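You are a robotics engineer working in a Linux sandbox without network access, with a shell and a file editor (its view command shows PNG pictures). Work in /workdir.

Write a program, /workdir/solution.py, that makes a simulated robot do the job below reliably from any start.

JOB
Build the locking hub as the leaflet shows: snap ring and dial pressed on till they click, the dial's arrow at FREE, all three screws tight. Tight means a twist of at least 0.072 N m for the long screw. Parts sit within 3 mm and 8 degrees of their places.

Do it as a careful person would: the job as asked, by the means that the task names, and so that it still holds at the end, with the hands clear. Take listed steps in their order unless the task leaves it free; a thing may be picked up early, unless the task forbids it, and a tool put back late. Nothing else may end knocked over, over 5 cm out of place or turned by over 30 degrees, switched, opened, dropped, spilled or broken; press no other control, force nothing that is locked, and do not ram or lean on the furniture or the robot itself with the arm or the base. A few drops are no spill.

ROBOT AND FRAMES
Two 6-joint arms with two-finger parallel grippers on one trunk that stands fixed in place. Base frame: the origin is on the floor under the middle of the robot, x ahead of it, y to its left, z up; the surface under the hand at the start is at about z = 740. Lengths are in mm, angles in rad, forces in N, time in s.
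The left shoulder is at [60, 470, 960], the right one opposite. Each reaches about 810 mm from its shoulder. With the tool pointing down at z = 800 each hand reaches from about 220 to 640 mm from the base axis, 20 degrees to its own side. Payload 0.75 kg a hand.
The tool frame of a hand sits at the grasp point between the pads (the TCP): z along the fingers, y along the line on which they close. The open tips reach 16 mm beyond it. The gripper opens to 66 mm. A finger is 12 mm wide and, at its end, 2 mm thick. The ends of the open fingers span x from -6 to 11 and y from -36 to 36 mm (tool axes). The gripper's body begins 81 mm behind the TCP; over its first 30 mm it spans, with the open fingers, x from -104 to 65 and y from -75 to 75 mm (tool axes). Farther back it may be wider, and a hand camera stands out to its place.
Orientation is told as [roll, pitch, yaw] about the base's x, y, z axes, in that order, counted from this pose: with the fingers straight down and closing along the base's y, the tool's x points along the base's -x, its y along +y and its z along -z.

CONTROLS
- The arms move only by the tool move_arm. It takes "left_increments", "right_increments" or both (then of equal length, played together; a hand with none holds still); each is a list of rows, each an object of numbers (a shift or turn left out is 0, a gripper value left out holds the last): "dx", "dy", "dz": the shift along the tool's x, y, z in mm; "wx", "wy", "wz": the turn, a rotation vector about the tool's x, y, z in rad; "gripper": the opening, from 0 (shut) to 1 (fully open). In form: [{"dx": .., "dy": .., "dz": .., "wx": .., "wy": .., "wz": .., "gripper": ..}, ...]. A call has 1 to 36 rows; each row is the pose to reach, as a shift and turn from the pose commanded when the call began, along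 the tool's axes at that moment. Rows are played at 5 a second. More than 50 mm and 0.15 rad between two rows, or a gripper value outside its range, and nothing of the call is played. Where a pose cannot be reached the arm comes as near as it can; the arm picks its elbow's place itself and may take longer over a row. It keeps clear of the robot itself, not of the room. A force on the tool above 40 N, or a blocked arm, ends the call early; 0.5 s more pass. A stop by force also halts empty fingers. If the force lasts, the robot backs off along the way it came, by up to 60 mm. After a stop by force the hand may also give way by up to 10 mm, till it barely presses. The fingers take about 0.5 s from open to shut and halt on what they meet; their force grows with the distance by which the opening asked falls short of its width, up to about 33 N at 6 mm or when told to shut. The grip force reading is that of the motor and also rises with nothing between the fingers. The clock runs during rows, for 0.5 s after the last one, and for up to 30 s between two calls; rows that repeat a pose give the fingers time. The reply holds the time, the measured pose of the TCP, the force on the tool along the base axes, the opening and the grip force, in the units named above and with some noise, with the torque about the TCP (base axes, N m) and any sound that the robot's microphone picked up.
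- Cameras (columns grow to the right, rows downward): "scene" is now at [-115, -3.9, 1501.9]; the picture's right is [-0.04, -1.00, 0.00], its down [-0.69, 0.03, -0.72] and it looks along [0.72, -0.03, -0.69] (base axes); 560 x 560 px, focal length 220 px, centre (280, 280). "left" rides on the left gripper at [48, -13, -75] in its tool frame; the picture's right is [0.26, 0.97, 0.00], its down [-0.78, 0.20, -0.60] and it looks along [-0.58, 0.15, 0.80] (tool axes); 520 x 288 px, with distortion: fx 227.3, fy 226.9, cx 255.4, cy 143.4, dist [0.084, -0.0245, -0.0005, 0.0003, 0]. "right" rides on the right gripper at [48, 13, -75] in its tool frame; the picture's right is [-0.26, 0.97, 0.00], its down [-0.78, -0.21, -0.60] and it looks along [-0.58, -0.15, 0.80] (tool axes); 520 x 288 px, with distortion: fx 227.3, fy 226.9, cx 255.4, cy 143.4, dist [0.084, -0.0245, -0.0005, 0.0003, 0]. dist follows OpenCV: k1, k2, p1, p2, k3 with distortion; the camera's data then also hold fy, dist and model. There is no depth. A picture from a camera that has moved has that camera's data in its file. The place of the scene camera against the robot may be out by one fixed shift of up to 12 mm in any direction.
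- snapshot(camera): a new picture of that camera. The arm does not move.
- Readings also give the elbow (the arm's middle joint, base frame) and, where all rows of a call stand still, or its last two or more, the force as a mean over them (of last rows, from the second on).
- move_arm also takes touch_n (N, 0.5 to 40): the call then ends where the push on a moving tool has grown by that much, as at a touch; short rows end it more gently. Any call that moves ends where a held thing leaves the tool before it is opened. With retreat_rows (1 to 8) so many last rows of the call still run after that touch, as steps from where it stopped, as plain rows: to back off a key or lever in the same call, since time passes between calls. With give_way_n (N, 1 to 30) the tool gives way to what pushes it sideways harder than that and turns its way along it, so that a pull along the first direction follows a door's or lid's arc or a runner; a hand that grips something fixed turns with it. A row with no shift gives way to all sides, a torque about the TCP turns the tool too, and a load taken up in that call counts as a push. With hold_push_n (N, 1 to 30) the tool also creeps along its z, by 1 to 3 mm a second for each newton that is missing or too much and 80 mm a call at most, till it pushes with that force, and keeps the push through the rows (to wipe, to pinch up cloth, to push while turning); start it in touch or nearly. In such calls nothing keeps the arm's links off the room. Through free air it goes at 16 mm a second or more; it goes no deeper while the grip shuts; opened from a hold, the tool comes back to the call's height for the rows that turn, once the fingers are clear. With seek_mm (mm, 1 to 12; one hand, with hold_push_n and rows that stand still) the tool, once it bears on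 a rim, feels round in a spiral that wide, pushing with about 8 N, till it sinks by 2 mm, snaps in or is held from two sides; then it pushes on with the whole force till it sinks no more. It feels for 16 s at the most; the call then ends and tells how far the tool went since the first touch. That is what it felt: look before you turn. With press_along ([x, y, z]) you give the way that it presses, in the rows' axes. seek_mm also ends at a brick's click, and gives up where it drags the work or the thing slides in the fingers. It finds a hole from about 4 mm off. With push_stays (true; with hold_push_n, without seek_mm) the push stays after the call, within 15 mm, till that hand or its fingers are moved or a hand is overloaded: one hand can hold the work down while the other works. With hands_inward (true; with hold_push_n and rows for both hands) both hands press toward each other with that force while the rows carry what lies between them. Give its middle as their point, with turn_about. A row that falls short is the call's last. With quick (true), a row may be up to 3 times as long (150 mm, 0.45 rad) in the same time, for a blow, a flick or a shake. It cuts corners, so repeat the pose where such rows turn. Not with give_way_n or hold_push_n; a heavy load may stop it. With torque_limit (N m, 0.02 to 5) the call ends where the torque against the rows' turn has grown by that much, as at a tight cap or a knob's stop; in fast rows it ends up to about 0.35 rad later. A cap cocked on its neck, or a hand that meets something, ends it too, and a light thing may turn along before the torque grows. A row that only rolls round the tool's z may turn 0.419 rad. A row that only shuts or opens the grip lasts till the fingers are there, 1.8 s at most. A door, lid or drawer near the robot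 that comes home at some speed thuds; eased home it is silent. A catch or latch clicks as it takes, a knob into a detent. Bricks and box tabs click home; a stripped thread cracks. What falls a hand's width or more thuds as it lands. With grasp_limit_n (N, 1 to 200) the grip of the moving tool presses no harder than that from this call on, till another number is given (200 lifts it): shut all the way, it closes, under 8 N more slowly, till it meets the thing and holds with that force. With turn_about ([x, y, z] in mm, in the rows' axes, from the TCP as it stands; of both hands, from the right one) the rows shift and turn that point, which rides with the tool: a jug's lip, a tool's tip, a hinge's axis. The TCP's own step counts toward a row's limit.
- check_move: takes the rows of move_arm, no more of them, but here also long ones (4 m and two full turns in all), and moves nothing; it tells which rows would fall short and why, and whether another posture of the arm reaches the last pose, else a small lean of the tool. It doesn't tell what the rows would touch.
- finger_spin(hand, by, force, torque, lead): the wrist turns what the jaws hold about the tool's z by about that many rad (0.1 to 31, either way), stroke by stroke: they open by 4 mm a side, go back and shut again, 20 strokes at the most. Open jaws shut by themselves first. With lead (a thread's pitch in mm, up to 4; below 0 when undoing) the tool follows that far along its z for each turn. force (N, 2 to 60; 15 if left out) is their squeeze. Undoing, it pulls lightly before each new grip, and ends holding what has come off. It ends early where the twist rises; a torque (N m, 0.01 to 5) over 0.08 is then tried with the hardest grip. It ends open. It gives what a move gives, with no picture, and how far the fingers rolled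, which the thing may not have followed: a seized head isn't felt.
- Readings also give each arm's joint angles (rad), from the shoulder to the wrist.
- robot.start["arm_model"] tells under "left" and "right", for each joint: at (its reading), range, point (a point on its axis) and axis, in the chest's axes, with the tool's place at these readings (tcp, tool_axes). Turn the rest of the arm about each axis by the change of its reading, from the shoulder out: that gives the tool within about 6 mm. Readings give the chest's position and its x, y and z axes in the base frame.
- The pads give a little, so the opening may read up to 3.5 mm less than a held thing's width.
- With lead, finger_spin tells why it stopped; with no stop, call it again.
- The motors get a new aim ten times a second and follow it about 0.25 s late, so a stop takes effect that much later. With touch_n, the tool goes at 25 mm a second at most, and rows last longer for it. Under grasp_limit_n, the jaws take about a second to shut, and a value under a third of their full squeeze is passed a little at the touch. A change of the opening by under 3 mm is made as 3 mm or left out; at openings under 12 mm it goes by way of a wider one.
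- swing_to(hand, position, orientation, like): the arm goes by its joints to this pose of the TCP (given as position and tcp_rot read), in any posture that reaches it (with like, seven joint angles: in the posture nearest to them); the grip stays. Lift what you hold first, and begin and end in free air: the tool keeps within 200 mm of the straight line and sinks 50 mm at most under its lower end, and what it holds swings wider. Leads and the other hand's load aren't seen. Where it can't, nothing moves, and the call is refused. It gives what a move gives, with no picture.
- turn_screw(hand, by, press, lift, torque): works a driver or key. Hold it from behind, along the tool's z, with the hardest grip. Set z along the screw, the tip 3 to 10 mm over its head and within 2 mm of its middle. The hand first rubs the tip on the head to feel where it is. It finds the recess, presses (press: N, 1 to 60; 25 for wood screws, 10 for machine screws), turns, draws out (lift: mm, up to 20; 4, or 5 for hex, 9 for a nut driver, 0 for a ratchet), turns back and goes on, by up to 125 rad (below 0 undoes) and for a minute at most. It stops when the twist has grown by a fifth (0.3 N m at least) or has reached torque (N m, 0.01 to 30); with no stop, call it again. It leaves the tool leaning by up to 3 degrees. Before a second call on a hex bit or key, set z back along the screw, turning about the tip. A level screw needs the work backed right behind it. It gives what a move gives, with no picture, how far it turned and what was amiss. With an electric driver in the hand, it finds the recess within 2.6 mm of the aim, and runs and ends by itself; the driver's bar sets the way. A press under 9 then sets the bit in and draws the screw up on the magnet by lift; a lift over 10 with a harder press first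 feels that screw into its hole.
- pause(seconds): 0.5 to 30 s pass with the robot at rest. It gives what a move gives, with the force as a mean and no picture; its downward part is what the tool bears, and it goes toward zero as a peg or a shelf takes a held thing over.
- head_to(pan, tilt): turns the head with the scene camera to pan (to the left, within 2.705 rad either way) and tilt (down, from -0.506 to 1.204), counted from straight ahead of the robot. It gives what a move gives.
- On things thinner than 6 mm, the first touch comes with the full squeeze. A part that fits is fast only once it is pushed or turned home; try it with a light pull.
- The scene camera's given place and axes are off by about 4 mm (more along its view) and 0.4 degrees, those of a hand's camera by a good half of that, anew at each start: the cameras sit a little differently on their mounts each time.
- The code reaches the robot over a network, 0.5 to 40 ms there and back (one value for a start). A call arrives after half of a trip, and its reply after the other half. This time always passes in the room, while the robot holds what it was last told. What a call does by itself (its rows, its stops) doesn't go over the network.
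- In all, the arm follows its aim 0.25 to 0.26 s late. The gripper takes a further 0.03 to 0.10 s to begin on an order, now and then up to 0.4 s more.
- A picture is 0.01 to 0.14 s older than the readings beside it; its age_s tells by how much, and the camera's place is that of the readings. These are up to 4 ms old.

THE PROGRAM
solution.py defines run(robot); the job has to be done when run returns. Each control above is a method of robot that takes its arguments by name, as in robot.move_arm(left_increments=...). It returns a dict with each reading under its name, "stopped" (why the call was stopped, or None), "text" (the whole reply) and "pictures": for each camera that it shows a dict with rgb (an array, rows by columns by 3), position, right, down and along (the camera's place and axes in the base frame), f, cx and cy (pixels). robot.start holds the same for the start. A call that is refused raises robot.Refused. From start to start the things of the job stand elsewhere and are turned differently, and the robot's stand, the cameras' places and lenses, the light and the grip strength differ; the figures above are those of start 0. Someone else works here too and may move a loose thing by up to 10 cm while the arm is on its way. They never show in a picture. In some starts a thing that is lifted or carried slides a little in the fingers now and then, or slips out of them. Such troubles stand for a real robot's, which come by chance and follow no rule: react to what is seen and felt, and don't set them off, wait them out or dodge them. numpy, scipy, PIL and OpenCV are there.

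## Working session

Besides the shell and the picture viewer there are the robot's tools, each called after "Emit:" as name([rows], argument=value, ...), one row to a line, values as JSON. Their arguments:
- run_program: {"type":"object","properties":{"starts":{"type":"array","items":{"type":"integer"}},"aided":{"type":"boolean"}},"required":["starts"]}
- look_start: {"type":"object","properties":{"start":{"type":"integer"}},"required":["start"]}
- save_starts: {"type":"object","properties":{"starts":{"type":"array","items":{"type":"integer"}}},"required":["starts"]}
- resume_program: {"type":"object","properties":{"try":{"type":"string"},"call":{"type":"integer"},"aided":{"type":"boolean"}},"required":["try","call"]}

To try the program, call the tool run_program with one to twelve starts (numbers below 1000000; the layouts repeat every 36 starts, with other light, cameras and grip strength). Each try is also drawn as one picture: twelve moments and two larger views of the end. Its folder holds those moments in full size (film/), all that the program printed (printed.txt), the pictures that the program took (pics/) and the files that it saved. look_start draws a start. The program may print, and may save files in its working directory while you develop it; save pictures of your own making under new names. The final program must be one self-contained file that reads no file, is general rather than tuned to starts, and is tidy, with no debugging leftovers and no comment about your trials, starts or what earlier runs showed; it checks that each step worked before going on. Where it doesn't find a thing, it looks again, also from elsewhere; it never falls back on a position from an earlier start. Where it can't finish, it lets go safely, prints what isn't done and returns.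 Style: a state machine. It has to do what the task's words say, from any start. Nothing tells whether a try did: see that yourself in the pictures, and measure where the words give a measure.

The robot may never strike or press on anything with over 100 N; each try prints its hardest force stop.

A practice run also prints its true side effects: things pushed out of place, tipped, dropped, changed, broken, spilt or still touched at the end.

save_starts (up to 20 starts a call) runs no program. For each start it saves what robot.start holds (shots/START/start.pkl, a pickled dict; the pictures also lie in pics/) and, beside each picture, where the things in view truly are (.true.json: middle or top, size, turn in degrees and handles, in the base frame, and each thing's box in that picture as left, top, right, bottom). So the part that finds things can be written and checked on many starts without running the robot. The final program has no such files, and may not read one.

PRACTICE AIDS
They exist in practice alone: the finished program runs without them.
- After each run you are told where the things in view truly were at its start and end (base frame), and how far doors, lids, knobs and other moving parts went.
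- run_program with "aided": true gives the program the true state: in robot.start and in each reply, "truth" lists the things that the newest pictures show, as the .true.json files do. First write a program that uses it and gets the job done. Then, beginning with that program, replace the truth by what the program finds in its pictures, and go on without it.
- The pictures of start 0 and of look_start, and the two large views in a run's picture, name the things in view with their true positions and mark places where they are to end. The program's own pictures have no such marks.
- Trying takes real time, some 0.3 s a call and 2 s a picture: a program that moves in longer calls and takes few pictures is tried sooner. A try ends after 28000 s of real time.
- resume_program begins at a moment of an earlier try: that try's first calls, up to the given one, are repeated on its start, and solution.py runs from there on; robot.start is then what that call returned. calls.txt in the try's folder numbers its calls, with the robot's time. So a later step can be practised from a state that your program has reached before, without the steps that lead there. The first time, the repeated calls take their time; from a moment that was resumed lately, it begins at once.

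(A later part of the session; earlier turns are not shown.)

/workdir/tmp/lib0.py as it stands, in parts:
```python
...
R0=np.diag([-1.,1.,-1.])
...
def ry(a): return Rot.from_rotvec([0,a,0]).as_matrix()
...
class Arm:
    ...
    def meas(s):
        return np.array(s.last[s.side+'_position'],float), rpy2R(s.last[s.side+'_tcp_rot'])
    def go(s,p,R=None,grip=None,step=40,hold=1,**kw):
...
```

Emit:
run_program(starts=[0], aided=true)

```text
start 0: the program ran to its end; ended at 12 s after 15 calls; force stops 0; side effects: none; picture: runs/003_start0/film.png
truly, at the start (base frame, mm): dowel pin middle [429.0, 261.0, 765.0], turned 70.0 degrees; bronze thrust washer middle [386.0, 173.0, 766.0], turned -90.0 degrees; drive gear middle [331.0, 19.0, 750.0], turned -38.0 degrees; return spring middle [363.0, 305.0, 753.0], turned -169.0 degrees; hub body middle [412.0, -252.0, 757.0], turned -100.0 degrees; clutch ring middle [359.0, -393.0, 747.0], turned 104.0 degrees; nylon cam middle [481.0, -543.0, 753.0], turned -22.0 degrees; hub cover middle [598.0, -135.0, 750.0], turned -37.0 degrees; snap ring middle [381.0, 103.0, 767.0], turned -90.0 degrees; long screw middle [627.0, 186.0, 784.0], turned -76.0 degrees; long screw middle [637.0, 148.0, 784.0], turned -76.0 degrees; long screw middle [647.0, 109.0, 784.0], turned -76.0 degrees; hub dial middle [506.0, -432.0, 752.0], turned -170.0 degrees; gear board middle [421.0, 163.0, 753.0], turned -90.0 degrees; long screw holder middle [637.0, 148.0, 766.0], turned -76.0 degrees
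truly, at the end (base frame, mm): dowel pin middle [429.0, 261.0, 765.0], turned 70.0 degrees; bronze thrust washer middle [386.0, 173.0, 766.0], turned -90.0 degrees; drive gear middle [331.0, 19.0, 750.0], turned -38.0 degrees; return spring middle [363.0, 305.0, 753.0], turned -169.0 degrees; hub body middle [412.0, -252.0, 757.0], turned -100.0 degrees; clutch ring middle [359.0, -393.0, 747.0], turned 104.0 degrees; hub cover middle [598.0, -135.0, 750.0], turned -37.0 degrees; snap ring middle [381.0, 103.0, 767.0], turned -90.0 degrees; long screw middle [627.0, 186.0, 784.0], turned -76.0 degrees; long screw middle [637.0, 148.0, 784.0], turned -76.0 degrees; long screw middle [647.0, 109.0, 784.0], turned -76.0 degrees; long screw holder middle [637.0, 148.0, 766.0], turned -76.0 degrees; hub leaflet middle [848.0, -37.0, 873.0], turned -89.0 degrees; gear board middle [421.0, 163.0, 753.0], turned -90.0 degrees; stubby screwdriver middle [605.0, -362.0, 794.0], turned -63.0 degrees; screwdriver holder middle [602.0, -360.0, 760.0], turned -56.0 degrees
 0.9]
left_ft_torque: [-0.01, -0.15, 0.01]
left_gripper_width: 66.1
left_finger_force: 0.0
left_joint angles: [0.473, -0.164, 0.0, 1.792, 0.007, 1.52, 0.471]
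left_elbow: [69.1, 465.1, 1265.9]
right_position: [620.0, -219.1, 841.3]
right_tcp_rot: [0.017, -0.752, -0.017]
right_wrist_force: [1.5, 1.9, 3.2]
right_ft_torque: [-0.06, 0.09, -0.13]
right_gripper_width: 66.1
right_finger_force: 0.0
right_joint angles: [0.532, 0.705, 0.0, 1.44, -0.866, 0.468, 1.227]
right_elbow: [266.0, -347.9, 1150.0]
right joints allow a turn about the tool's z of: [1.745, -4.189]
chest position: [-0.1, 0.1, 960.0]
chest axes: [[1.0, 0.0, 0.0], [0.0, 1.0, 0.0], [0.0, 0.0, 1.0]]
head pan, tilt: [-0.042, 0.761]
taken
dict_keys(['stopped', 'text', 'taken', 'truth', 'pictures'])
t: 10.9
left_position: [333.5, 328.5, 1048.3]
left_tcp_rot: [-0.003, 0.009, 0.0]
left_wrist_force: [3.8, -2.7, 0.9]
left_ft_torque: [0.03, -0.13, 0.0]
left_gripper_width: 66.1
left_finger_force: 0.0
left_joint angles: [0.473, -0.164, 0.0, 1.792, 0.007, 1.52, 0.471]
left_elbow: [69.0, 466.0, 1266.1]
right_position: [612.7, -137.2, 837.9]
right_tcp_rot: [0.007, -0.743, -0.005]
right_wrist_force: [-7.2, -6.9, 1.9]
right_ft_torque: [0.08, -0.1, 0.15]
right_gripper_width: 66.1
right_finger_force: 0.0
right_joint angles: [0.672, 0.841, 0.0, 1.18, -0.77, 0.646, 1.19]
right_elbow: [266.0, -305.9, 1114.9]
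right joints allow a turn about the tool's z of: [1.745, -4.189]
chest position: [-0.1, 0.1, 960.0]
chest axes: [[1.0, 0.0, 0.0], [0.0, 1.0, 0.0], [0.0, 0.0, 1.0]]
head pan, tilt: [-0.042, 0.761]
taken
dict_keys(['stopped', 'text', 'taken', 'truth', 'pictures'])
t: 12.3
left_position: [333.4, 328.5, 1048.4]
left_tcp_rot: [-0.003, 0.009, 0.0]
left_wrist_force: [2.6, -1.9, 0.4]
left_ft_torque: [-0.01, -0.11, 0.01]
left_gripper_width: 66.1
left_finger_force: 0.0
left_joint angles: [0.473, -0.164, 0.0, 1.792, 0.007, 1.52, 0.471]
left_elbow: [69.0, 466.0, 1266.1]
right_position: [617.6, -45.3, 836.2]
right_tcp_rot: [0.004, -0.746, -0.002]
right_wrist_force: [-10.7, -11.1, 1.9]
right_ft_torque: [0.04, -0.1, 0.08]
right_gripper_width: 66.1
right_finger_force: 0.0
right_joint angles: [0.787, 1.187, 0.0, 0.496, -0.614, 0.977, 1.012]
right_elbow: [272.0, -256.9, 1017.1]
right joints allow a turn about the tool's z of: [1.92, -4.014]
chest position: [-0.1, 0.1, 960.0]
chest axes: [[1.0, 0.0, 0.0], [0.0, 1.0, 0.0], [0.0, 0.0, 1.0]]
head pan, tilt: [-0.042, 0.761]
taken
dict_keys(['stopped', 'text', 'taken', 'truth', 'pictures'])
```

```bash
cd /workdir; ls -R runs/003_start0; head -60 runs/003_start0/printed.txt; cat runs/003_start0/calls.txt | cut -c1-200
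```

```text
runs/003_start0:
calls.txt
film
film.png
pics
printed.txt
solution.py

runs/003_start0/film:
00_0s.png
01_0s.png
02_6s.png
03_6s.png
04_6s.png
05_6s.png
06_11s.png
07_11s.png
08_11s.png
09_11s.png
10_12s.png
11_12s.png

runs/003_start0/pics:
000_left.json
000_left.png
000_right.json
000_right.png
000_scene.json
000_scene.png
003_right.json
003_right.png
006_right.json
006_right.png
008_right.json
008_right.png
010_right.json
010_right.png
012_right.json
012_right.png
015_right.json
015_right.png
017_right.json
017_right.png
['Refused', 'start']
dict_keys(['stopped', 'text', 't', 'left_position', 'left_tcp_rot', 'left_wrist_force', 'left_ft_torque', 'left_gripper_width', 'left_finger_force', 'left_joint angles', 'left_elbow', 'right_position', 'right_tcp_rot', 'right_wrist_force', 'right_ft_torque', 'right_gripper_width', 'right_finger_force', 'right_joint angles', 'right_elbow', 'chest position', 'chest axes', 'head pan, tilt', 'truth', 'pictures', 'arm_model'])
t: 2.0
left_position: [334.6, 328.1, 1048.5]
left_tcp_rot: [-0.003, 0.007, 0.0]
left_wrist_force: [4.8, -3.2, 2.1]
left_ft_torque: [0.0, -0.19, 0.01]
left_gripper_width: 66.1
left_finger_force: 0.1
left_joint angles: [0.473, -0.161, 0.0, 1.789, 0.007, 1.518, 0.471]
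left_elbow: [69.9, 464.8, 1266.1]
right_position: [312.1, -165.2, 1092.3]
right_tcp_rot: [-0.012, 0.008, 0.005]
right_wrist_force: [-1.0, -1.0, -2.0]
right_ft_torque: [0.01, -0.08, -0.02]
right_gripper_width: 66.1
right_finger_force: 0.1
right_joint angles: [0.88, 0.143, 0.0, 1.281, 0.0, 1.733, 0.874]
right_elbow: [125.0, -391.1, 1248.0]
left joints allow a turn about the tool's z of: [3.491, -2.443]
chest position: [-0.1, 0.1, 960.0]
chest axes: [[1.0, 0.0, 0.0], [0.0, 1.0, 0.0], [0.0, 0.0, 1.0]]
head pan, tilt: [-0.042, 0.761]
dict_keys(['stopped', 'text', 't', 'left_position', 'left_tcp_rot', 'left_wrist_force', 'left_ft_torque', 'left_gripper_width', 'left_finger_force', 'left_joint angles', 'left_elbow', 'right_position', 'right_tcp_rot', 'right_wrist_force', 'right_ft_torque', 'right_gripper_width', 'right_finger_force', 'right_joint angles', 'right_elbow', "left joints allow a turn about the tool's z of", 'chest position', 'chest axes', 'head pan, tilt', 'truth', 'pictures']) dict_keys([])
t: 4.3
left_position: [334.3, 328.3, 1048.4]
left_tcp_rot: [-0.003, 0.009, 0.0]
left_wrist_force: [4.5, -3.1, 1.5]
left_ft_torque: [-0.04, -0.2, 0.0]
left_gripper_width: 66.1
left_finger_force: 0.1
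left_joint angles: [0.473, -0.162, 0.0, 1.791, 0.007, 1.518, 0.471]
left_elbow: [69.1, 465.1, 1265.9]
right_position: [559.2, -93.7, 927.6]
right_tcp_rot: [0.001, -0.736, -0.002]
right_wrist_force: [-6.7, -6.6, 0.9]
right_ft_torque: [-0.08, 0.13, -0.12]
right_gripper_width: 66.1
right_finger_force: 0.0
right_joint angles: [0.799, 0.681, 0.0, 1.159, -0.682, 0.866, 1.138]
right_elbow: [223.8, -300.8, 1156.2]
right joints allow a turn about the tool's z of: [1.92, -4.189]
chest position: [-0.1, 0.1, 960.0]
chest axes: [[1.0, 0.0, 0.0], [0.0, 1.0, 0.0], [0.0, 0.0, 1.0]]
head pan, tilt: [-0.042, 0.761]
taken
dict_keys(['stopped', 'text', 'taken', 'truth', 'pictures'])
t: 5.6
left_position: [334.1, 328.4, 1048.4]
left_tcp_rot: [-0.003, 0.009, 0.0]
left_wrist_force: [5.4, -2.3, 1.0]
left_ft_torque: [-0.01, -0.14, 0.01]
left_gripper_width: 66.1
left_finger_force: 0.1
left_joint angles: [0.473, -0.162, 0.0, 1.791, 0.007, 1.518, 0.471]
left_elbow: [69.1, 465.1, 1265.9]
right_position: [614.0, -42.3, 906.5]
right_tcp_rot: [0.004, -0.745, 0.0]
right_wrist_force: [-5.0, -5.8, 0.6]
right_ft_torque: [0.08, -0.13, 0.09]
1 2.0 s move_arm
2 4.3 s move_arm
3 4.3 s snapshot
4 5.6 s move_arm
5 5.7 s snapshot
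6 7.2 s move_arm
7 7.2 s snapshot
8 8.4 s move_arm
9 8.4 s snapshot
10 9.6 s move_arm
11 9.6 s snapshot
12 10.9 s move_arm
13 11.0 s snapshot
14 12.3 s move_arm
15 12.3 s snapshot
```

View /workdir/runs/003_start0/film.png

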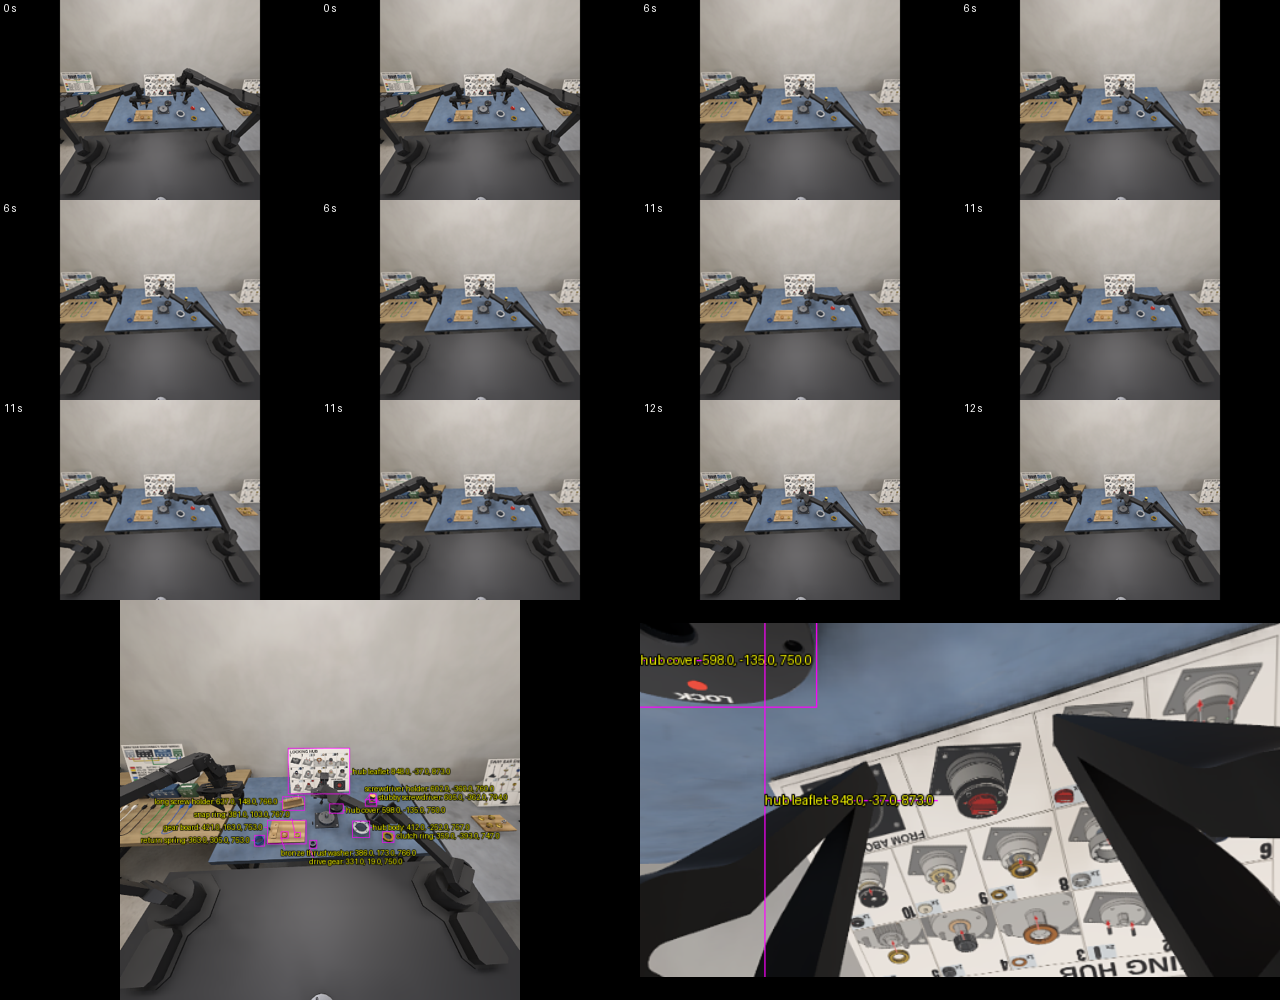

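```bash
cd /workdir; python3 -c "
import cv2,numpy as np
ims=[cv2.resize(cv2.imread(f'runs/003_start0/pics/{n}_right.png')[::-1,::-1],None,fx=1.9,fy=1.9,interpolation=cv2.INTER_CUBIC) for n in ['003','006','008','010','012','015']]
cv2.imwrite('tmp/v.png',np.vstack([np.hstack(ims[i:i+2]) for i in (0,2,4)]))
"
```

```text
(no output)
```

View /workdir/tmp/v.png

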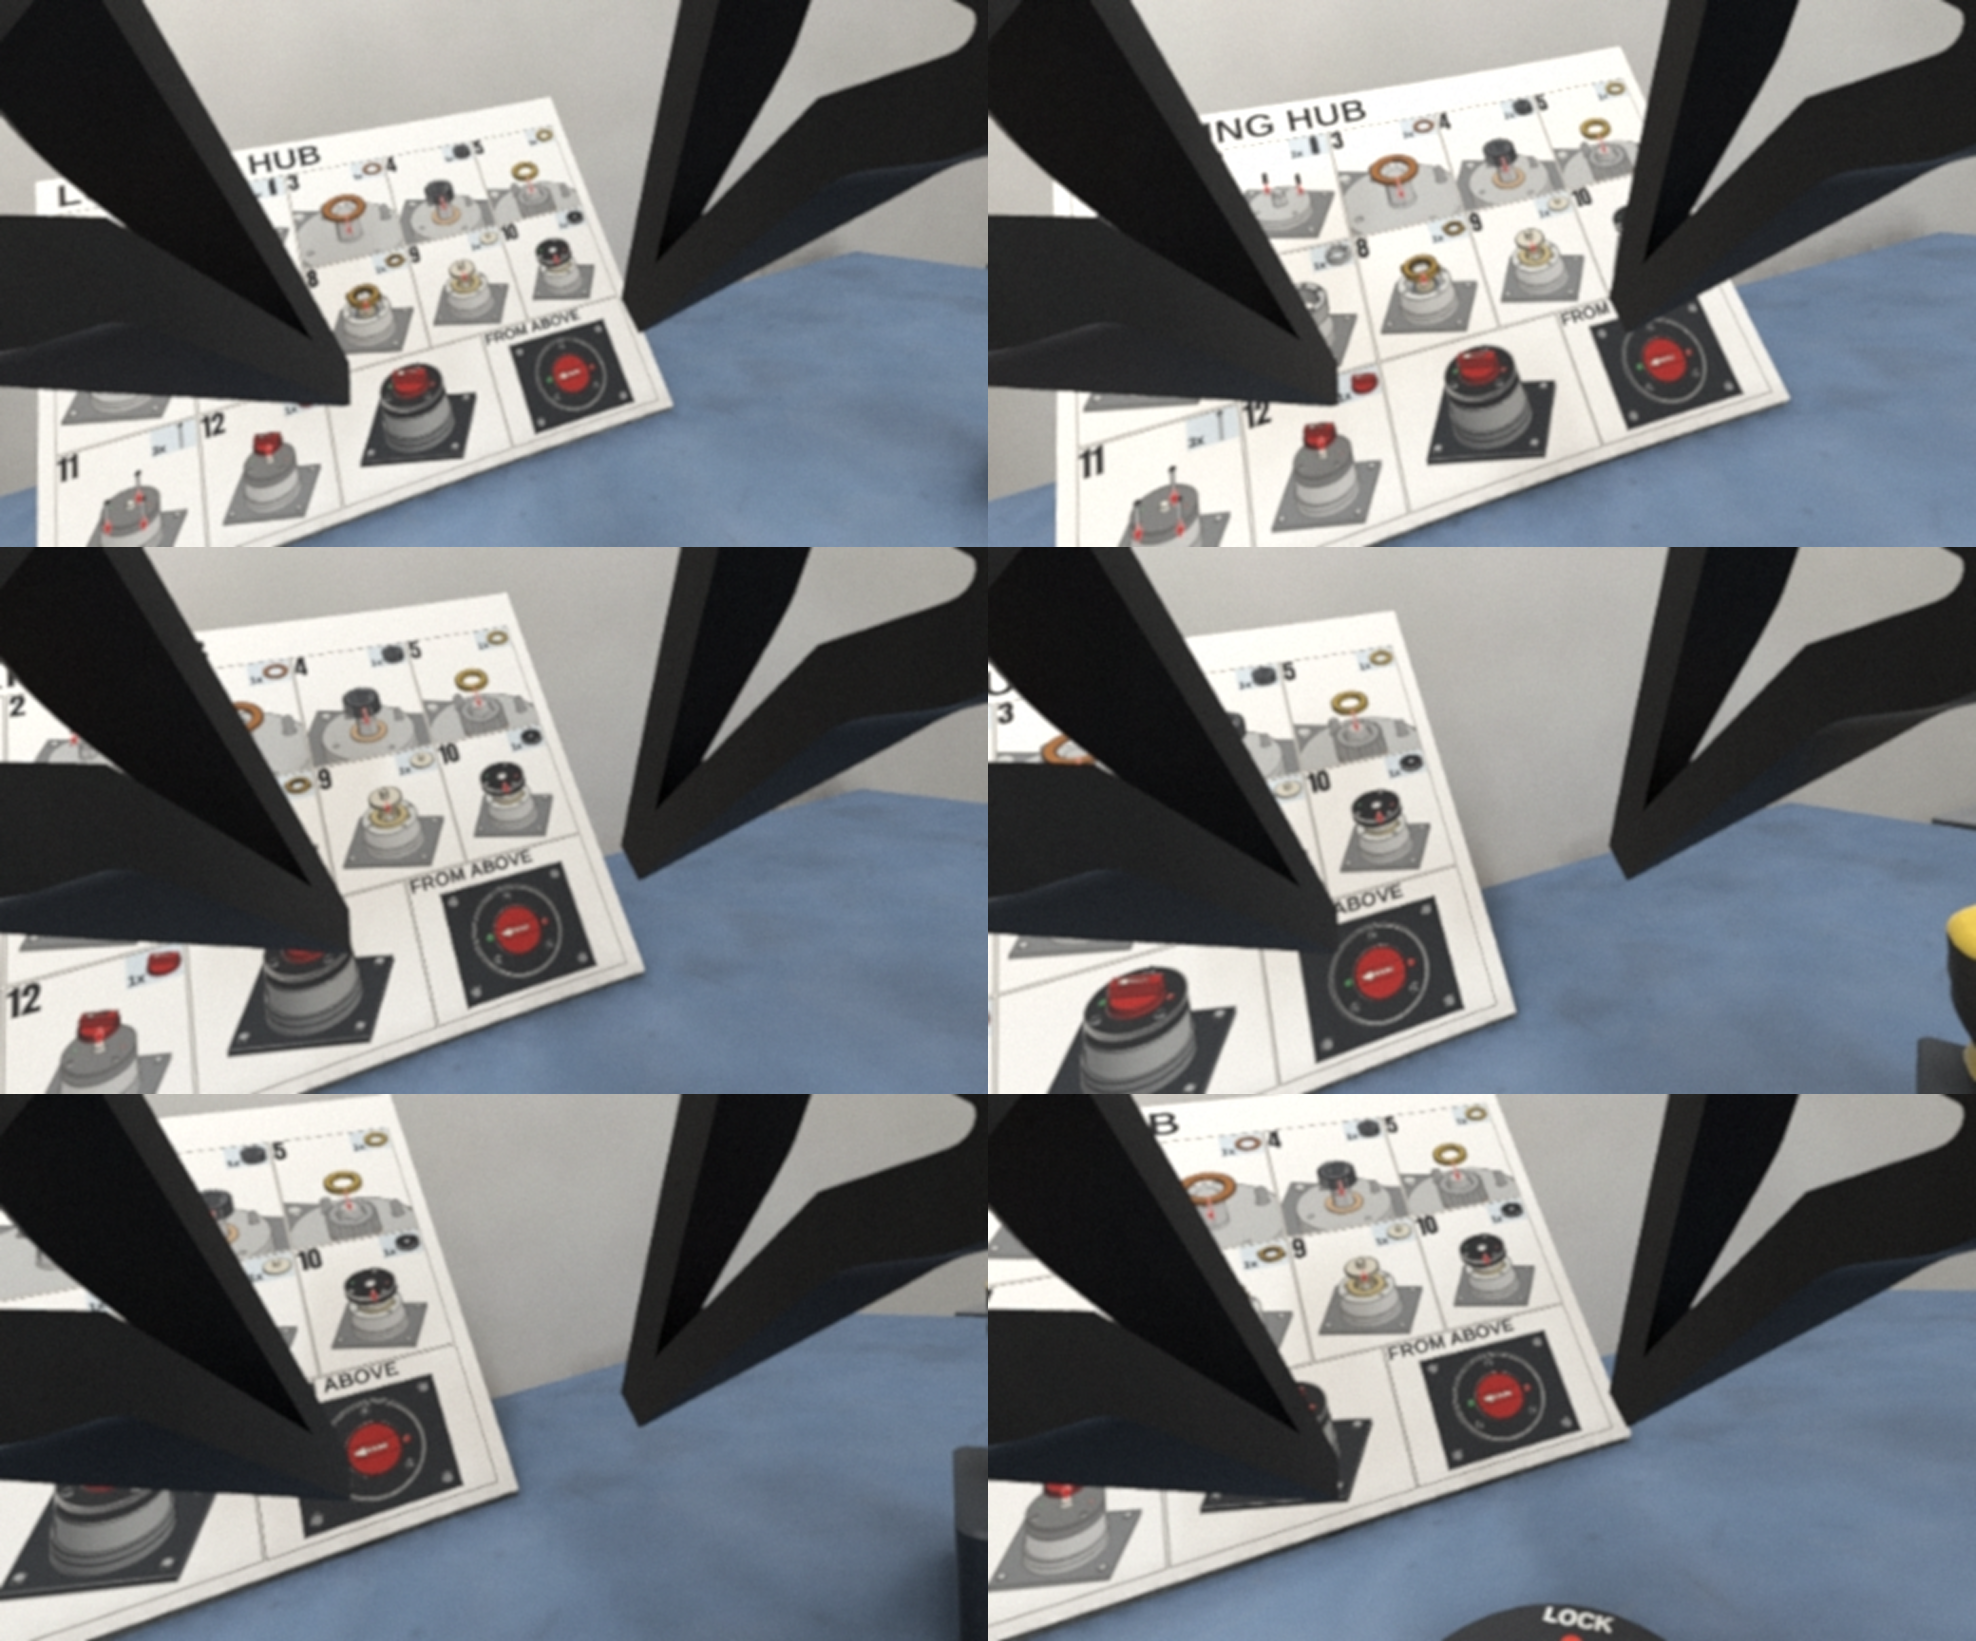

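```bash
cd /workdir; cat > tmp/e2.py <<'E'
def run(robot):
    a=Arm(robot,'right'); b=Arm(robot,'left')
    a.go([300,-350,1050],R0)
    b.go([330,400,1050],R0)
    r=robot.snapshot(camera='scene')
    th=r['truth']
    print(type(th))
    for t in (th['things'] if isinstance(th,dict) else th): print(t)
E
cat tmp/lib0.py tmp/e2.py > solution.py
```

```text
(no output)
```

Emit:
run_program(starts=[2,16], aided=true)

```text
start 2: the program ran to its end; ended at 4 s after 3 calls; force stops 0; side effects: none; picture: runs/004_start2/film.png
truly, at the start (base frame, mm): dowel pin middle [393.0, 91.0, 761.0], turned 17.0 degrees; dowel pin middle [602.0, 339.0, 753.0], turned 128.0 degrees; bronze thrust washer middle [304.0, 326.0, 766.0], turned -90.0 degrees; drive gear middle [332.0, 462.0, 750.0], turned 33.0 degrees; return spring middle [310.0, 24.0, 753.0], turned -15.0 degrees; hub body middle [314.0, 142.0, 757.0], turned 170.0 degrees; clutch ring middle [381.0, -191.0, 747.0], turned -105.0 degrees; nylon cam middle [369.0, -295.0, 753.0], turned -64.0 degrees; hub cover middle [560.0, 71.0, 750.0], turned 133.0 degrees; snap ring middle [299.0, 256.0, 767.0], turned -90.0 degrees; long screw middle [522.0, 193.0, 784.0], turned -89.0 degrees; hub dial middle [487.0, -211.0, 752.0], turned -167.0 degrees; stubby screwdriver middle [515.0, -96.0, 794.0], turned -66.0 degrees; screwdriver holder middle [512.0, -93.0, 760.0], turned -59.0 degrees; gear board middle [339.0, 316.0, 753.0], turned -90.0 degrees; long screw holder middle [522.0, 233.0, 766.0], turned -89.0 degrees
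truly, at the end (base frame, mm): dowel pin middle [602.0, 339.0, 753.0], turned 128.0 degrees; bronze thrust washer middle [304.0, 326.0, 766.0], turned -90.0 degrees; drive gear middle [332.0, 462.0, 750.0], turned 33.0 degrees; return spring middle [310.0, 24.0, 753.0], turned -15.0 degrees; hub body middle [314.0, 142.0, 757.0], turned 170.0 degrees; clutch ring middle [381.0, -191.0, 747.0], turned -105.0 degrees; nylon cam middle [369.0, -295.0, 753.0], turned -64.0 degrees; hub cover middle [560.0, 71.0, 750.0], turned 133.0 degrees; snap ring middle [299.0, 256.0, 767.0], turned -90.0 degrees; long screw middle [522.0, 193.0, 784.0], turned -89.0 degrees; hub dial middle [487.0, -211.0, 752.0], turned -167.0 degrees; gear board middle [339.0, 316.0, 753.0], turned -90.0 degrees; long screw holder middle [522.0, 233.0, 766.0], turned -89.0 degrees; stubby screwdriver middle [515.0, -96.0, 794.0], turned -66.0 degrees; screwdriver holder middle [512.0, -93.0, 760.0], turned -59.0 degrees
<class 'list'>
{'name': 'dowel pin', 'centre': [393.0, 91.0, 761.0], 'size': [8.0, 8.0, 26.0], 'yaw': 17.0, 'tilt': 0, 'foot_top_z': [748.0, 774.0]}
{'name': 'dowel pin', 'centre': [602.0, 339.0, 753.0], 'size': [8.0, 8.0, 26.0], 'yaw': 128.0, 'tilt': 0, 'foot_top_z': [740.0, 766.0]}
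{'name': 'bronze thrust washer', 'centre': [304.0, 326.0, 766.0], 'size': [38.0, 38.0, 4.0], 'yaw': -90.0, 'tilt': 0, 'foot_top_z': [764.0, 768.0]}
{'name': 'drive gear', 'centre': [332.0, 462.0, 750.0], 'size': [38.0, 37.0, 20.0], 'yaw': 33.0, 'tilt': 0, 'foot_top_z': [740.0, 760.0]}
{'name': 'return spring', 'centre': [310.0, 24.0, 753.0], 'size': [49.0, 49.0, 26.0], 'yaw': -15.0, 'tilt': 0, 'foot_top_z': [740.0, 766.0]}
{'name': 'hub body', 'centre': [314.0, 142.0, 757.0], 'size': [90.0, 90.0, 34.0], 'yaw': 170.0, 'tilt': 0, 'foot_top_z': [740.0, 774.0]}
{'name': 'clutch ring', 'centre': [381.0, -191.0, 747.0], 'size': [67.0, 59.0, 14.0], 'yaw': -105.0, 'tilt': 0, 'foot_top_z': [740.0, 754.0]}
{'name': 'nylon cam', 'centre': [369.0, -295.0, 753.0], 'size': [54.0, 54.0, 26.0], 'yaw': -64.0, 'tilt': 0, 'foot_top_z': [740.0, 766.0]}
{'name': 'hub cover', 'centre': [560.0, 71.0, 750.0], 'size': [90.0, 90.0, 20.0], 'yaw': 133.0, 'tilt': 0, 'foot_top_z': [740.0, 760.0]}
{'name': 'snap ring', 'centre': [299.0, 256.0, 767.0], 'size': [28.0, 28.0, 6.0], 'yaw': -90.0, 'tilt': 0, 'foot_top_z': [764.0, 770.0]}
{'name': 'long screw', 'centre': [522.0, 193.0, 784.0], 'size': [9.0, 9.0, 64.0], 'yaw': -89.0, 'tilt': 0, 'foot_top_z': [752.0, 816.0]}
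{'name': 'hub dial', 'centre': [487.0, -211.0, 752.0], 'size': [53.0, 53.0, 25.0], 'yaw': -167.0, 'tilt': 0, 'foot_top_z': [740.0, 765.0]}
{'name': 'gear board', 'centre': [339.0, 316.0, 753.0], 'size': [200.0, 150.0, 27.0], 'yaw': -90.0, 'tilt': 0, 'foot_top_z': [740.0, 767.0]}
{'name': 'long screw holder', 'centre': [522.0, 233.0, 766.0], 'size': [140.0, 60.0, 52.0], 'yaw': -89.0, 'tilt': 0, 'foot_top_z': [740.0, 792.0]}
{'name': 'stubby screwdriver', 'centre': [515.0, -96.0, 794.0], 'size': [95.0, 36.0, 33.0], 'yaw': -66.0, 'tilt': 84, 'foot_top_z': [745.0, 843.0], 'handles': [[514.0, -93.0, 820.0]]}
{'name': 'screwdriver holder', 'centre': [512.0, -93.0, 760.0], 'size': [50.0, 50.0, 40.0], 'yaw': -59.0, 'tilt': 0, 'foot_top_z': [740.0, 780.0]}

start 16: the program ran to its end; ended at 4 s after 3 calls; force stops 0; side effects: none; picture: runs/004_start16/film.png
truly, at the start (base frame, mm): dowel pin middle [538.0, 408.0, 753.0], turned 120.0 degrees; dowel pin middle [546.0, 378.0, 753.0], turned -125.0 degrees; bronze thrust washer middle [364.0, 381.0, 766.0], turned -90.0 degrees; drive gear middle [430.0, 176.0, 750.0], turned 124.0 degrees; return spring middle [564.0, -1.0, 753.0], turned -178.0 degrees; hub body middle [328.0, 30.0, 757.0], turned 179.0 degrees; clutch ring middle [444.0, -81.0, 747.0], turned -151.0 degrees; nylon cam middle [326.0, -377.0, 753.0], turned 98.0 degrees; hub cover middle [296.0, 182.0, 750.0], turned -168.0 degrees; snap ring middle [359.0, 311.0, 767.0], turned -90.0 degrees; long screw middle [518.0, 206.0, 784.0], turned -62.0 degrees; long screw middle [537.0, 170.0, 784.0], turned -62.0 degrees; long screw middle [555.0, 135.0, 784.0], turned -62.0 degrees; hub dial middle [415.0, -281.0, 752.0],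 turned 7.0 degrees; stubby screwdriver middle [554.0, -120.0, 794.0], turned -96.0 degrees; screwdriver holder middle [553.0, -116.0, 760.0], turned -90.0 degrees
truly, at the end (base frame, mm): dowel pin middle [538.0, 408.0, 753.0], turned 120.0 degrees; dowel pin middle [546.0, 378.0, 753.0], turned -125.0 degrees; bronze thrust washer middle [364.0, 381.0, 766.0], turned -90.0 degrees; drive gear middle [430.0, 176.0, 750.0], turned 124.0 degrees; return spring middle [564.0, -1.0, 753.0], turned -178.0 degrees; hub body middle [328.0, 30.0, 757.0], turned 179.0 degrees; clutch ring middle [444.0, -81.0, 747.0], turned -151.0 degrees; nylon cam middle [326.0, -377.0, 753.0], turned 98.0 degrees; hub cover middle [296.0, 182.0, 750.0], turned -168.0 degrees; snap ring middle [359.0, 311.0, 767.0], turned -90.0 degrees; long screw middle [518.0, 206.0, 784.0], turned -62.0 degrees; long screw middle [537.0, 170.0, 784.0], turned -62.0 degrees; long screw middle [555.0, 135.0, 784.0], turned -62.0 degrees; hub dial middle [415.0, -281.0, 752.0], turned 7.0 degrees; gear board middle [399.0, 371.0, 753.0], turned -90.0 degrees; stubby screwdriver middle [554.0, -120.0, 794.0], turned -96.0 degrees
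<class 'list'>
{'name': 'dowel pin', 'centre': [538.0, 408.0, 753.0], 'size': [8.0, 8.0, 26.0], 'yaw': 120.0, 'tilt': 0, 'foot_top_z': [740.0, 766.0]}
{'name': 'dowel pin', 'centre': [546.0, 378.0, 753.0], 'size': [8.0, 8.0, 26.0], 'yaw': -125.0, 'tilt': 0, 'foot_top_z': [740.0, 766.0]}
{'name': 'bronze thrust washer', 'centre': [364.0, 381.0, 766.0], 'size': [38.0, 38.0, 4.0], 'yaw': -90.0, 'tilt': 0, 'foot_top_z': [764.0, 768.0]}
{'name': 'drive gear', 'centre': [430.0, 176.0, 750.0], 'size': [38.0, 37.0, 20.0], 'yaw': 124.0, 'tilt': 0, 'foot_top_z': [740.0, 760.0]}
{'name': 'return spring', 'centre': [564.0, -1.0, 753.0], 'size': [49.0, 49.0, 26.0], 'yaw': -178.0, 'tilt': 0, 'foot_top_z': [740.0, 766.0]}
{'name': 'hub body', 'centre': [328.0, 30.0, 757.0], 'size': [90.0, 90.0, 34.0], 'yaw': 179.0, 'tilt': 0, 'foot_top_z': [740.0, 774.0]}
{'name': 'clutch ring', 'centre': [444.0, -81.0, 747.0], 'size': [67.0, 59.0, 14.0], 'yaw': -151.0, 'tilt': 0, 'foot_top_z': [740.0, 754.0]}
{'name': 'nylon cam', 'centre': [326.0, -377.0, 753.0], 'size': [54.0, 54.0, 26.0], 'yaw': 98.0, 'tilt': 0, 'foot_top_z': [740.0, 766.0]}
{'name': 'hub cover', 'centre': [296.0, 182.0, 750.0], 'size': [90.0, 90.0, 20.0], 'yaw': -168.0, 'tilt': 0, 'foot_top_z': [740.0, 760.0]}
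{'name': 'snap ring', 'centre': [359.0, 311.0, 767.0], 'size': [28.0, 28.0, 6.0], 'yaw': -90.0, 'tilt': 0, 'foot_top_z': [764.0, 770.0]}
{'name': 'long screw', 'centre': [518.0, 206.0, 784.0], 'size': [9.0, 9.0, 64.0], 'yaw': -62.0, 'tilt': 0, 'foot_top_z': [752.0, 816.0]}
{'name': 'long screw', 'centre': [537.0, 170.0, 784.0], 'size': [9.0, 9.0, 64.0], 'yaw': -62.0, 'tilt': 0, 'foot_top_z': [752.0, 816.0]}
{'name': 'long screw', 'centre': [555.0, 135.0, 784.0], 'size': [9.0, 9.0, 64.0], 'yaw': -62.0, 'tilt': 0, 'foot_top_z': [752.0, 816.0]}
{'name': 'hub dial', 'centre': [415.0, -281.0, 752.0], 'size': [53.0, 53.0, 25.0], 'yaw': 7.0, 'tilt': 0, 'foot_top_z': [740.0, 765.0]}
{'name': 'gear board', 'centre': [399.0, 371.0, 753.0], 'size': [200.0, 150.0, 27.0], 'yaw': -90.0, 'tilt': 0, 'foot_top_z': [740.0, 767.0]}
{'name': 'stubby screwdriver', 'centre': [554.0, -120.0, 794.0], 'size': [95.0, 36.0, 33.0], 'yaw': -96.0, 'tilt': 84, 'foot_top_z': [745.0, 843.0], 'handles': [[555.0, -117.0, 820.0]]}
```

```bash
cd /workdir; cat > tmp/e3.py <<'E'
def run(robot):
    a=Arm(robot,'right'); b=Arm(robot,'left')
    a.go([300,-350,1050],R0)
    b.go([500,250,980],ry(-0.9)@R0)
    r=robot.snapshot(camera='left')
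    L=[t for t in r['truth'] if 'leaflet' in t['name']]
    print(L)
    if not L:
        b.go([600,200,950],ry(-0.9)@R0)
        r=robot.snapshot(camera='left')
        L=[t for t in r['truth'] if 'leaflet' in t['name']]
        print(L)
    c=np.array(L[0]['centre'])
    Rl=ry(-0.8)@R0
    for dz in (80,10,-50):
        ys=(170,100,30)
        for dy in (ys if dz!=10 else ys[::-1]):
            b.go(c+[-85+dz*0.25,dy,dz+5],Rl)
            print(b.meas()[0]-b.p)
            robot.snapshot(camera='left')
    b.go([450,300,1000],R0)
    a.go([560,-100,1000],Rl)
    for dz in (80,10,-50):
        ys=(-150,-80,-10)
        for dy in (ys if dz!=10 else ys[::-1]):
            a.go(c+[-85+dz*0.25,dy,dz+5],Rl)
            print(a.meas()[0]-a.p)
            robot.snapshot(camera='right')
E
cat tmp/lib0.py tmp/e3.py > solution.py
```

```text
(no output)
```

Emit:
run_program(starts=[2], aided=true)

```text
start 2: the program ran to its end; ended at 31 s after 41 calls; force stops 0; side effects: none; picture: runs/005_start2/film.png
truly, at the start (base frame, mm): dowel pin middle [393.0, 91.0, 761.0], turned 17.0 degrees; dowel pin middle [602.0, 339.0, 753.0], turned 128.0 degrees; bronze thrust washer middle [304.0, 326.0, 766.0], turned -90.0 degrees; drive gear middle [332.0, 462.0, 750.0], turned 33.0 degrees; return spring middle [310.0, 24.0, 753.0], turned -15.0 degrees; hub body middle [314.0, 142.0, 757.0], turned 170.0 degrees; clutch ring middle [381.0, -191.0, 747.0], turned -105.0 degrees; nylon cam middle [369.0, -295.0, 753.0], turned -64.0 degrees; hub cover middle [560.0, 71.0, 750.0], turned 133.0 degrees; snap ring middle [299.0, 256.0, 767.0], turned -90.0 degrees; long screw middle [522.0, 193.0, 784.0], turned -89.0 degrees; hub dial middle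 [487.0, -211.0, 752.0], turned -167.0 degrees; stubby screwdriver middle [515.0, -96.0, 794.0], turned -66.0 degrees; screwdriver holder middle [512.0, -93.0, 760.0], turned -59.0 degrees; gear board middle [339.0, 316.0, 753.0], turned -90.0 degrees; long screw holder middle [522.0, 233.0, 766.0], turned -89.0 degrees
truly, at the end (base frame, mm): bronze thrust washer middle [304.0, 326.0, 766.0], turned -90.0 degrees; drive gear middle [332.0, 462.0, 750.0], turned 33.0 degrees; return spring middle [310.0, 24.0, 753.0], turned -15.0 degrees; hub body middle [314.0, 142.0, 757.0], turned 170.0 degrees; clutch ring middle [381.0, -191.0, 747.0], turned -105.0 degrees; nylon cam middle [369.0, -295.0, 753.0], turned -64.0 degrees; hub cover middle [560.0, 71.0, 750.0], turned 133.0 degrees; snap ring middle [299.0, 256.0, 767.0], turned -90.0 degrees; hub dial middle [487.0, -211.0, 752.0], turned -167.0 degrees; stubby screwdriver middle [515.0, -96.0, 794.0], turned -66.0 degrees; screwdriver holder middle [512.0, -93.0, 760.0], turned -59.0 degrees; hub leaflet middle [764.0, 33.0, 873.0], turned -88.0 degrees; gear board middle [339.0, 316.0, 753.0], turned -90.0 degrees; long screw holder middle [522.0, 233.0, 766.0], turned -89.0 degrees
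[{'name': 'hub leaflet', 'centre': [764.0, 33.0, 873.0], 'size': [420.0, 193.0, 265.0], 'yaw': -88.0, 'tilt': 0, 'foot_top_z': [740.0, 1005.0]}]
[1.6 2.9 0.5]
[ 0.7 18.9 -1.6]
[ 2.  91.6 -1.2]
[ -2.7  95.3 -20.3]
[ -1.5  95.7 -19.8]
[ -1.4  93.1 -19.2]
[ 3.  94.2  3.9]
[-1.9 92.7 -1.4]
[-4.5 92.7 -2.4]
[-31.3   5.1  13.9]
[-31.1 -64.9  12.4]
[ -32.  -133.6   12.7]
[ -38.7 -135.   -13.5]
[ -34.7 -134.3   -6.2]
[ -35.6 -135.3   -4.8]
[ -31.6 -133.6   16.1]
[ -38.  -131.    10.1]
[ -37.  -132.    10.4]
```

```bash
cd /workdir; ls runs/005_start2/pics/*.png | tr '\n' ' '; python3 -c "
import cv2,numpy as np,glob
fs=sorted(glob.glob('runs/005_start2/pics/*.png'))[3:]
sel=[fs[i] for i in (1,2,5,8,10,13)]
ims=[cv2.resize(cv2.imread(n)[::-1,::-1],None,fx=1.9,fy=1.9,interpolation=cv2.INTER_CUBIC) for n in sel]
cv2.imwrite('tmp/v.png',np.vstack([np.hstack(ims[i:i+2]) for i in (0,2,4)]))
"
```

```text
runs/005_start2/pics/000_left.png runs/005_start2/pics/000_right.png runs/005_start2/pics/000_scene.png runs/005_start2/pics/003_left.png runs/005_start2/pics/006_left.png runs/005_start2/pics/008_left.png runs/005_start2/pics/010_left.png runs/005_start2/pics/012_left.png runs/005_start2/pics/014_left.png runs/005_start2/pics/017_left.png runs/005_start2/pics/019_left.png runs/005_start2/pics/021_left.png runs/005_start2/pics/023_left.png runs/005_start2/pics/028_right.png runs/005_start2/pics/030_right.png runs/005_start2/pics/033_right.png runs/005_start2/pics/035_right.png runs/005_start2/pics/037_right.png runs/005_start2/pics/039_right.png runs/005_start2/pics/041_right.png runs/005_start2/pics/044_right.png runs/005_start2/pics/046_right.png 
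```

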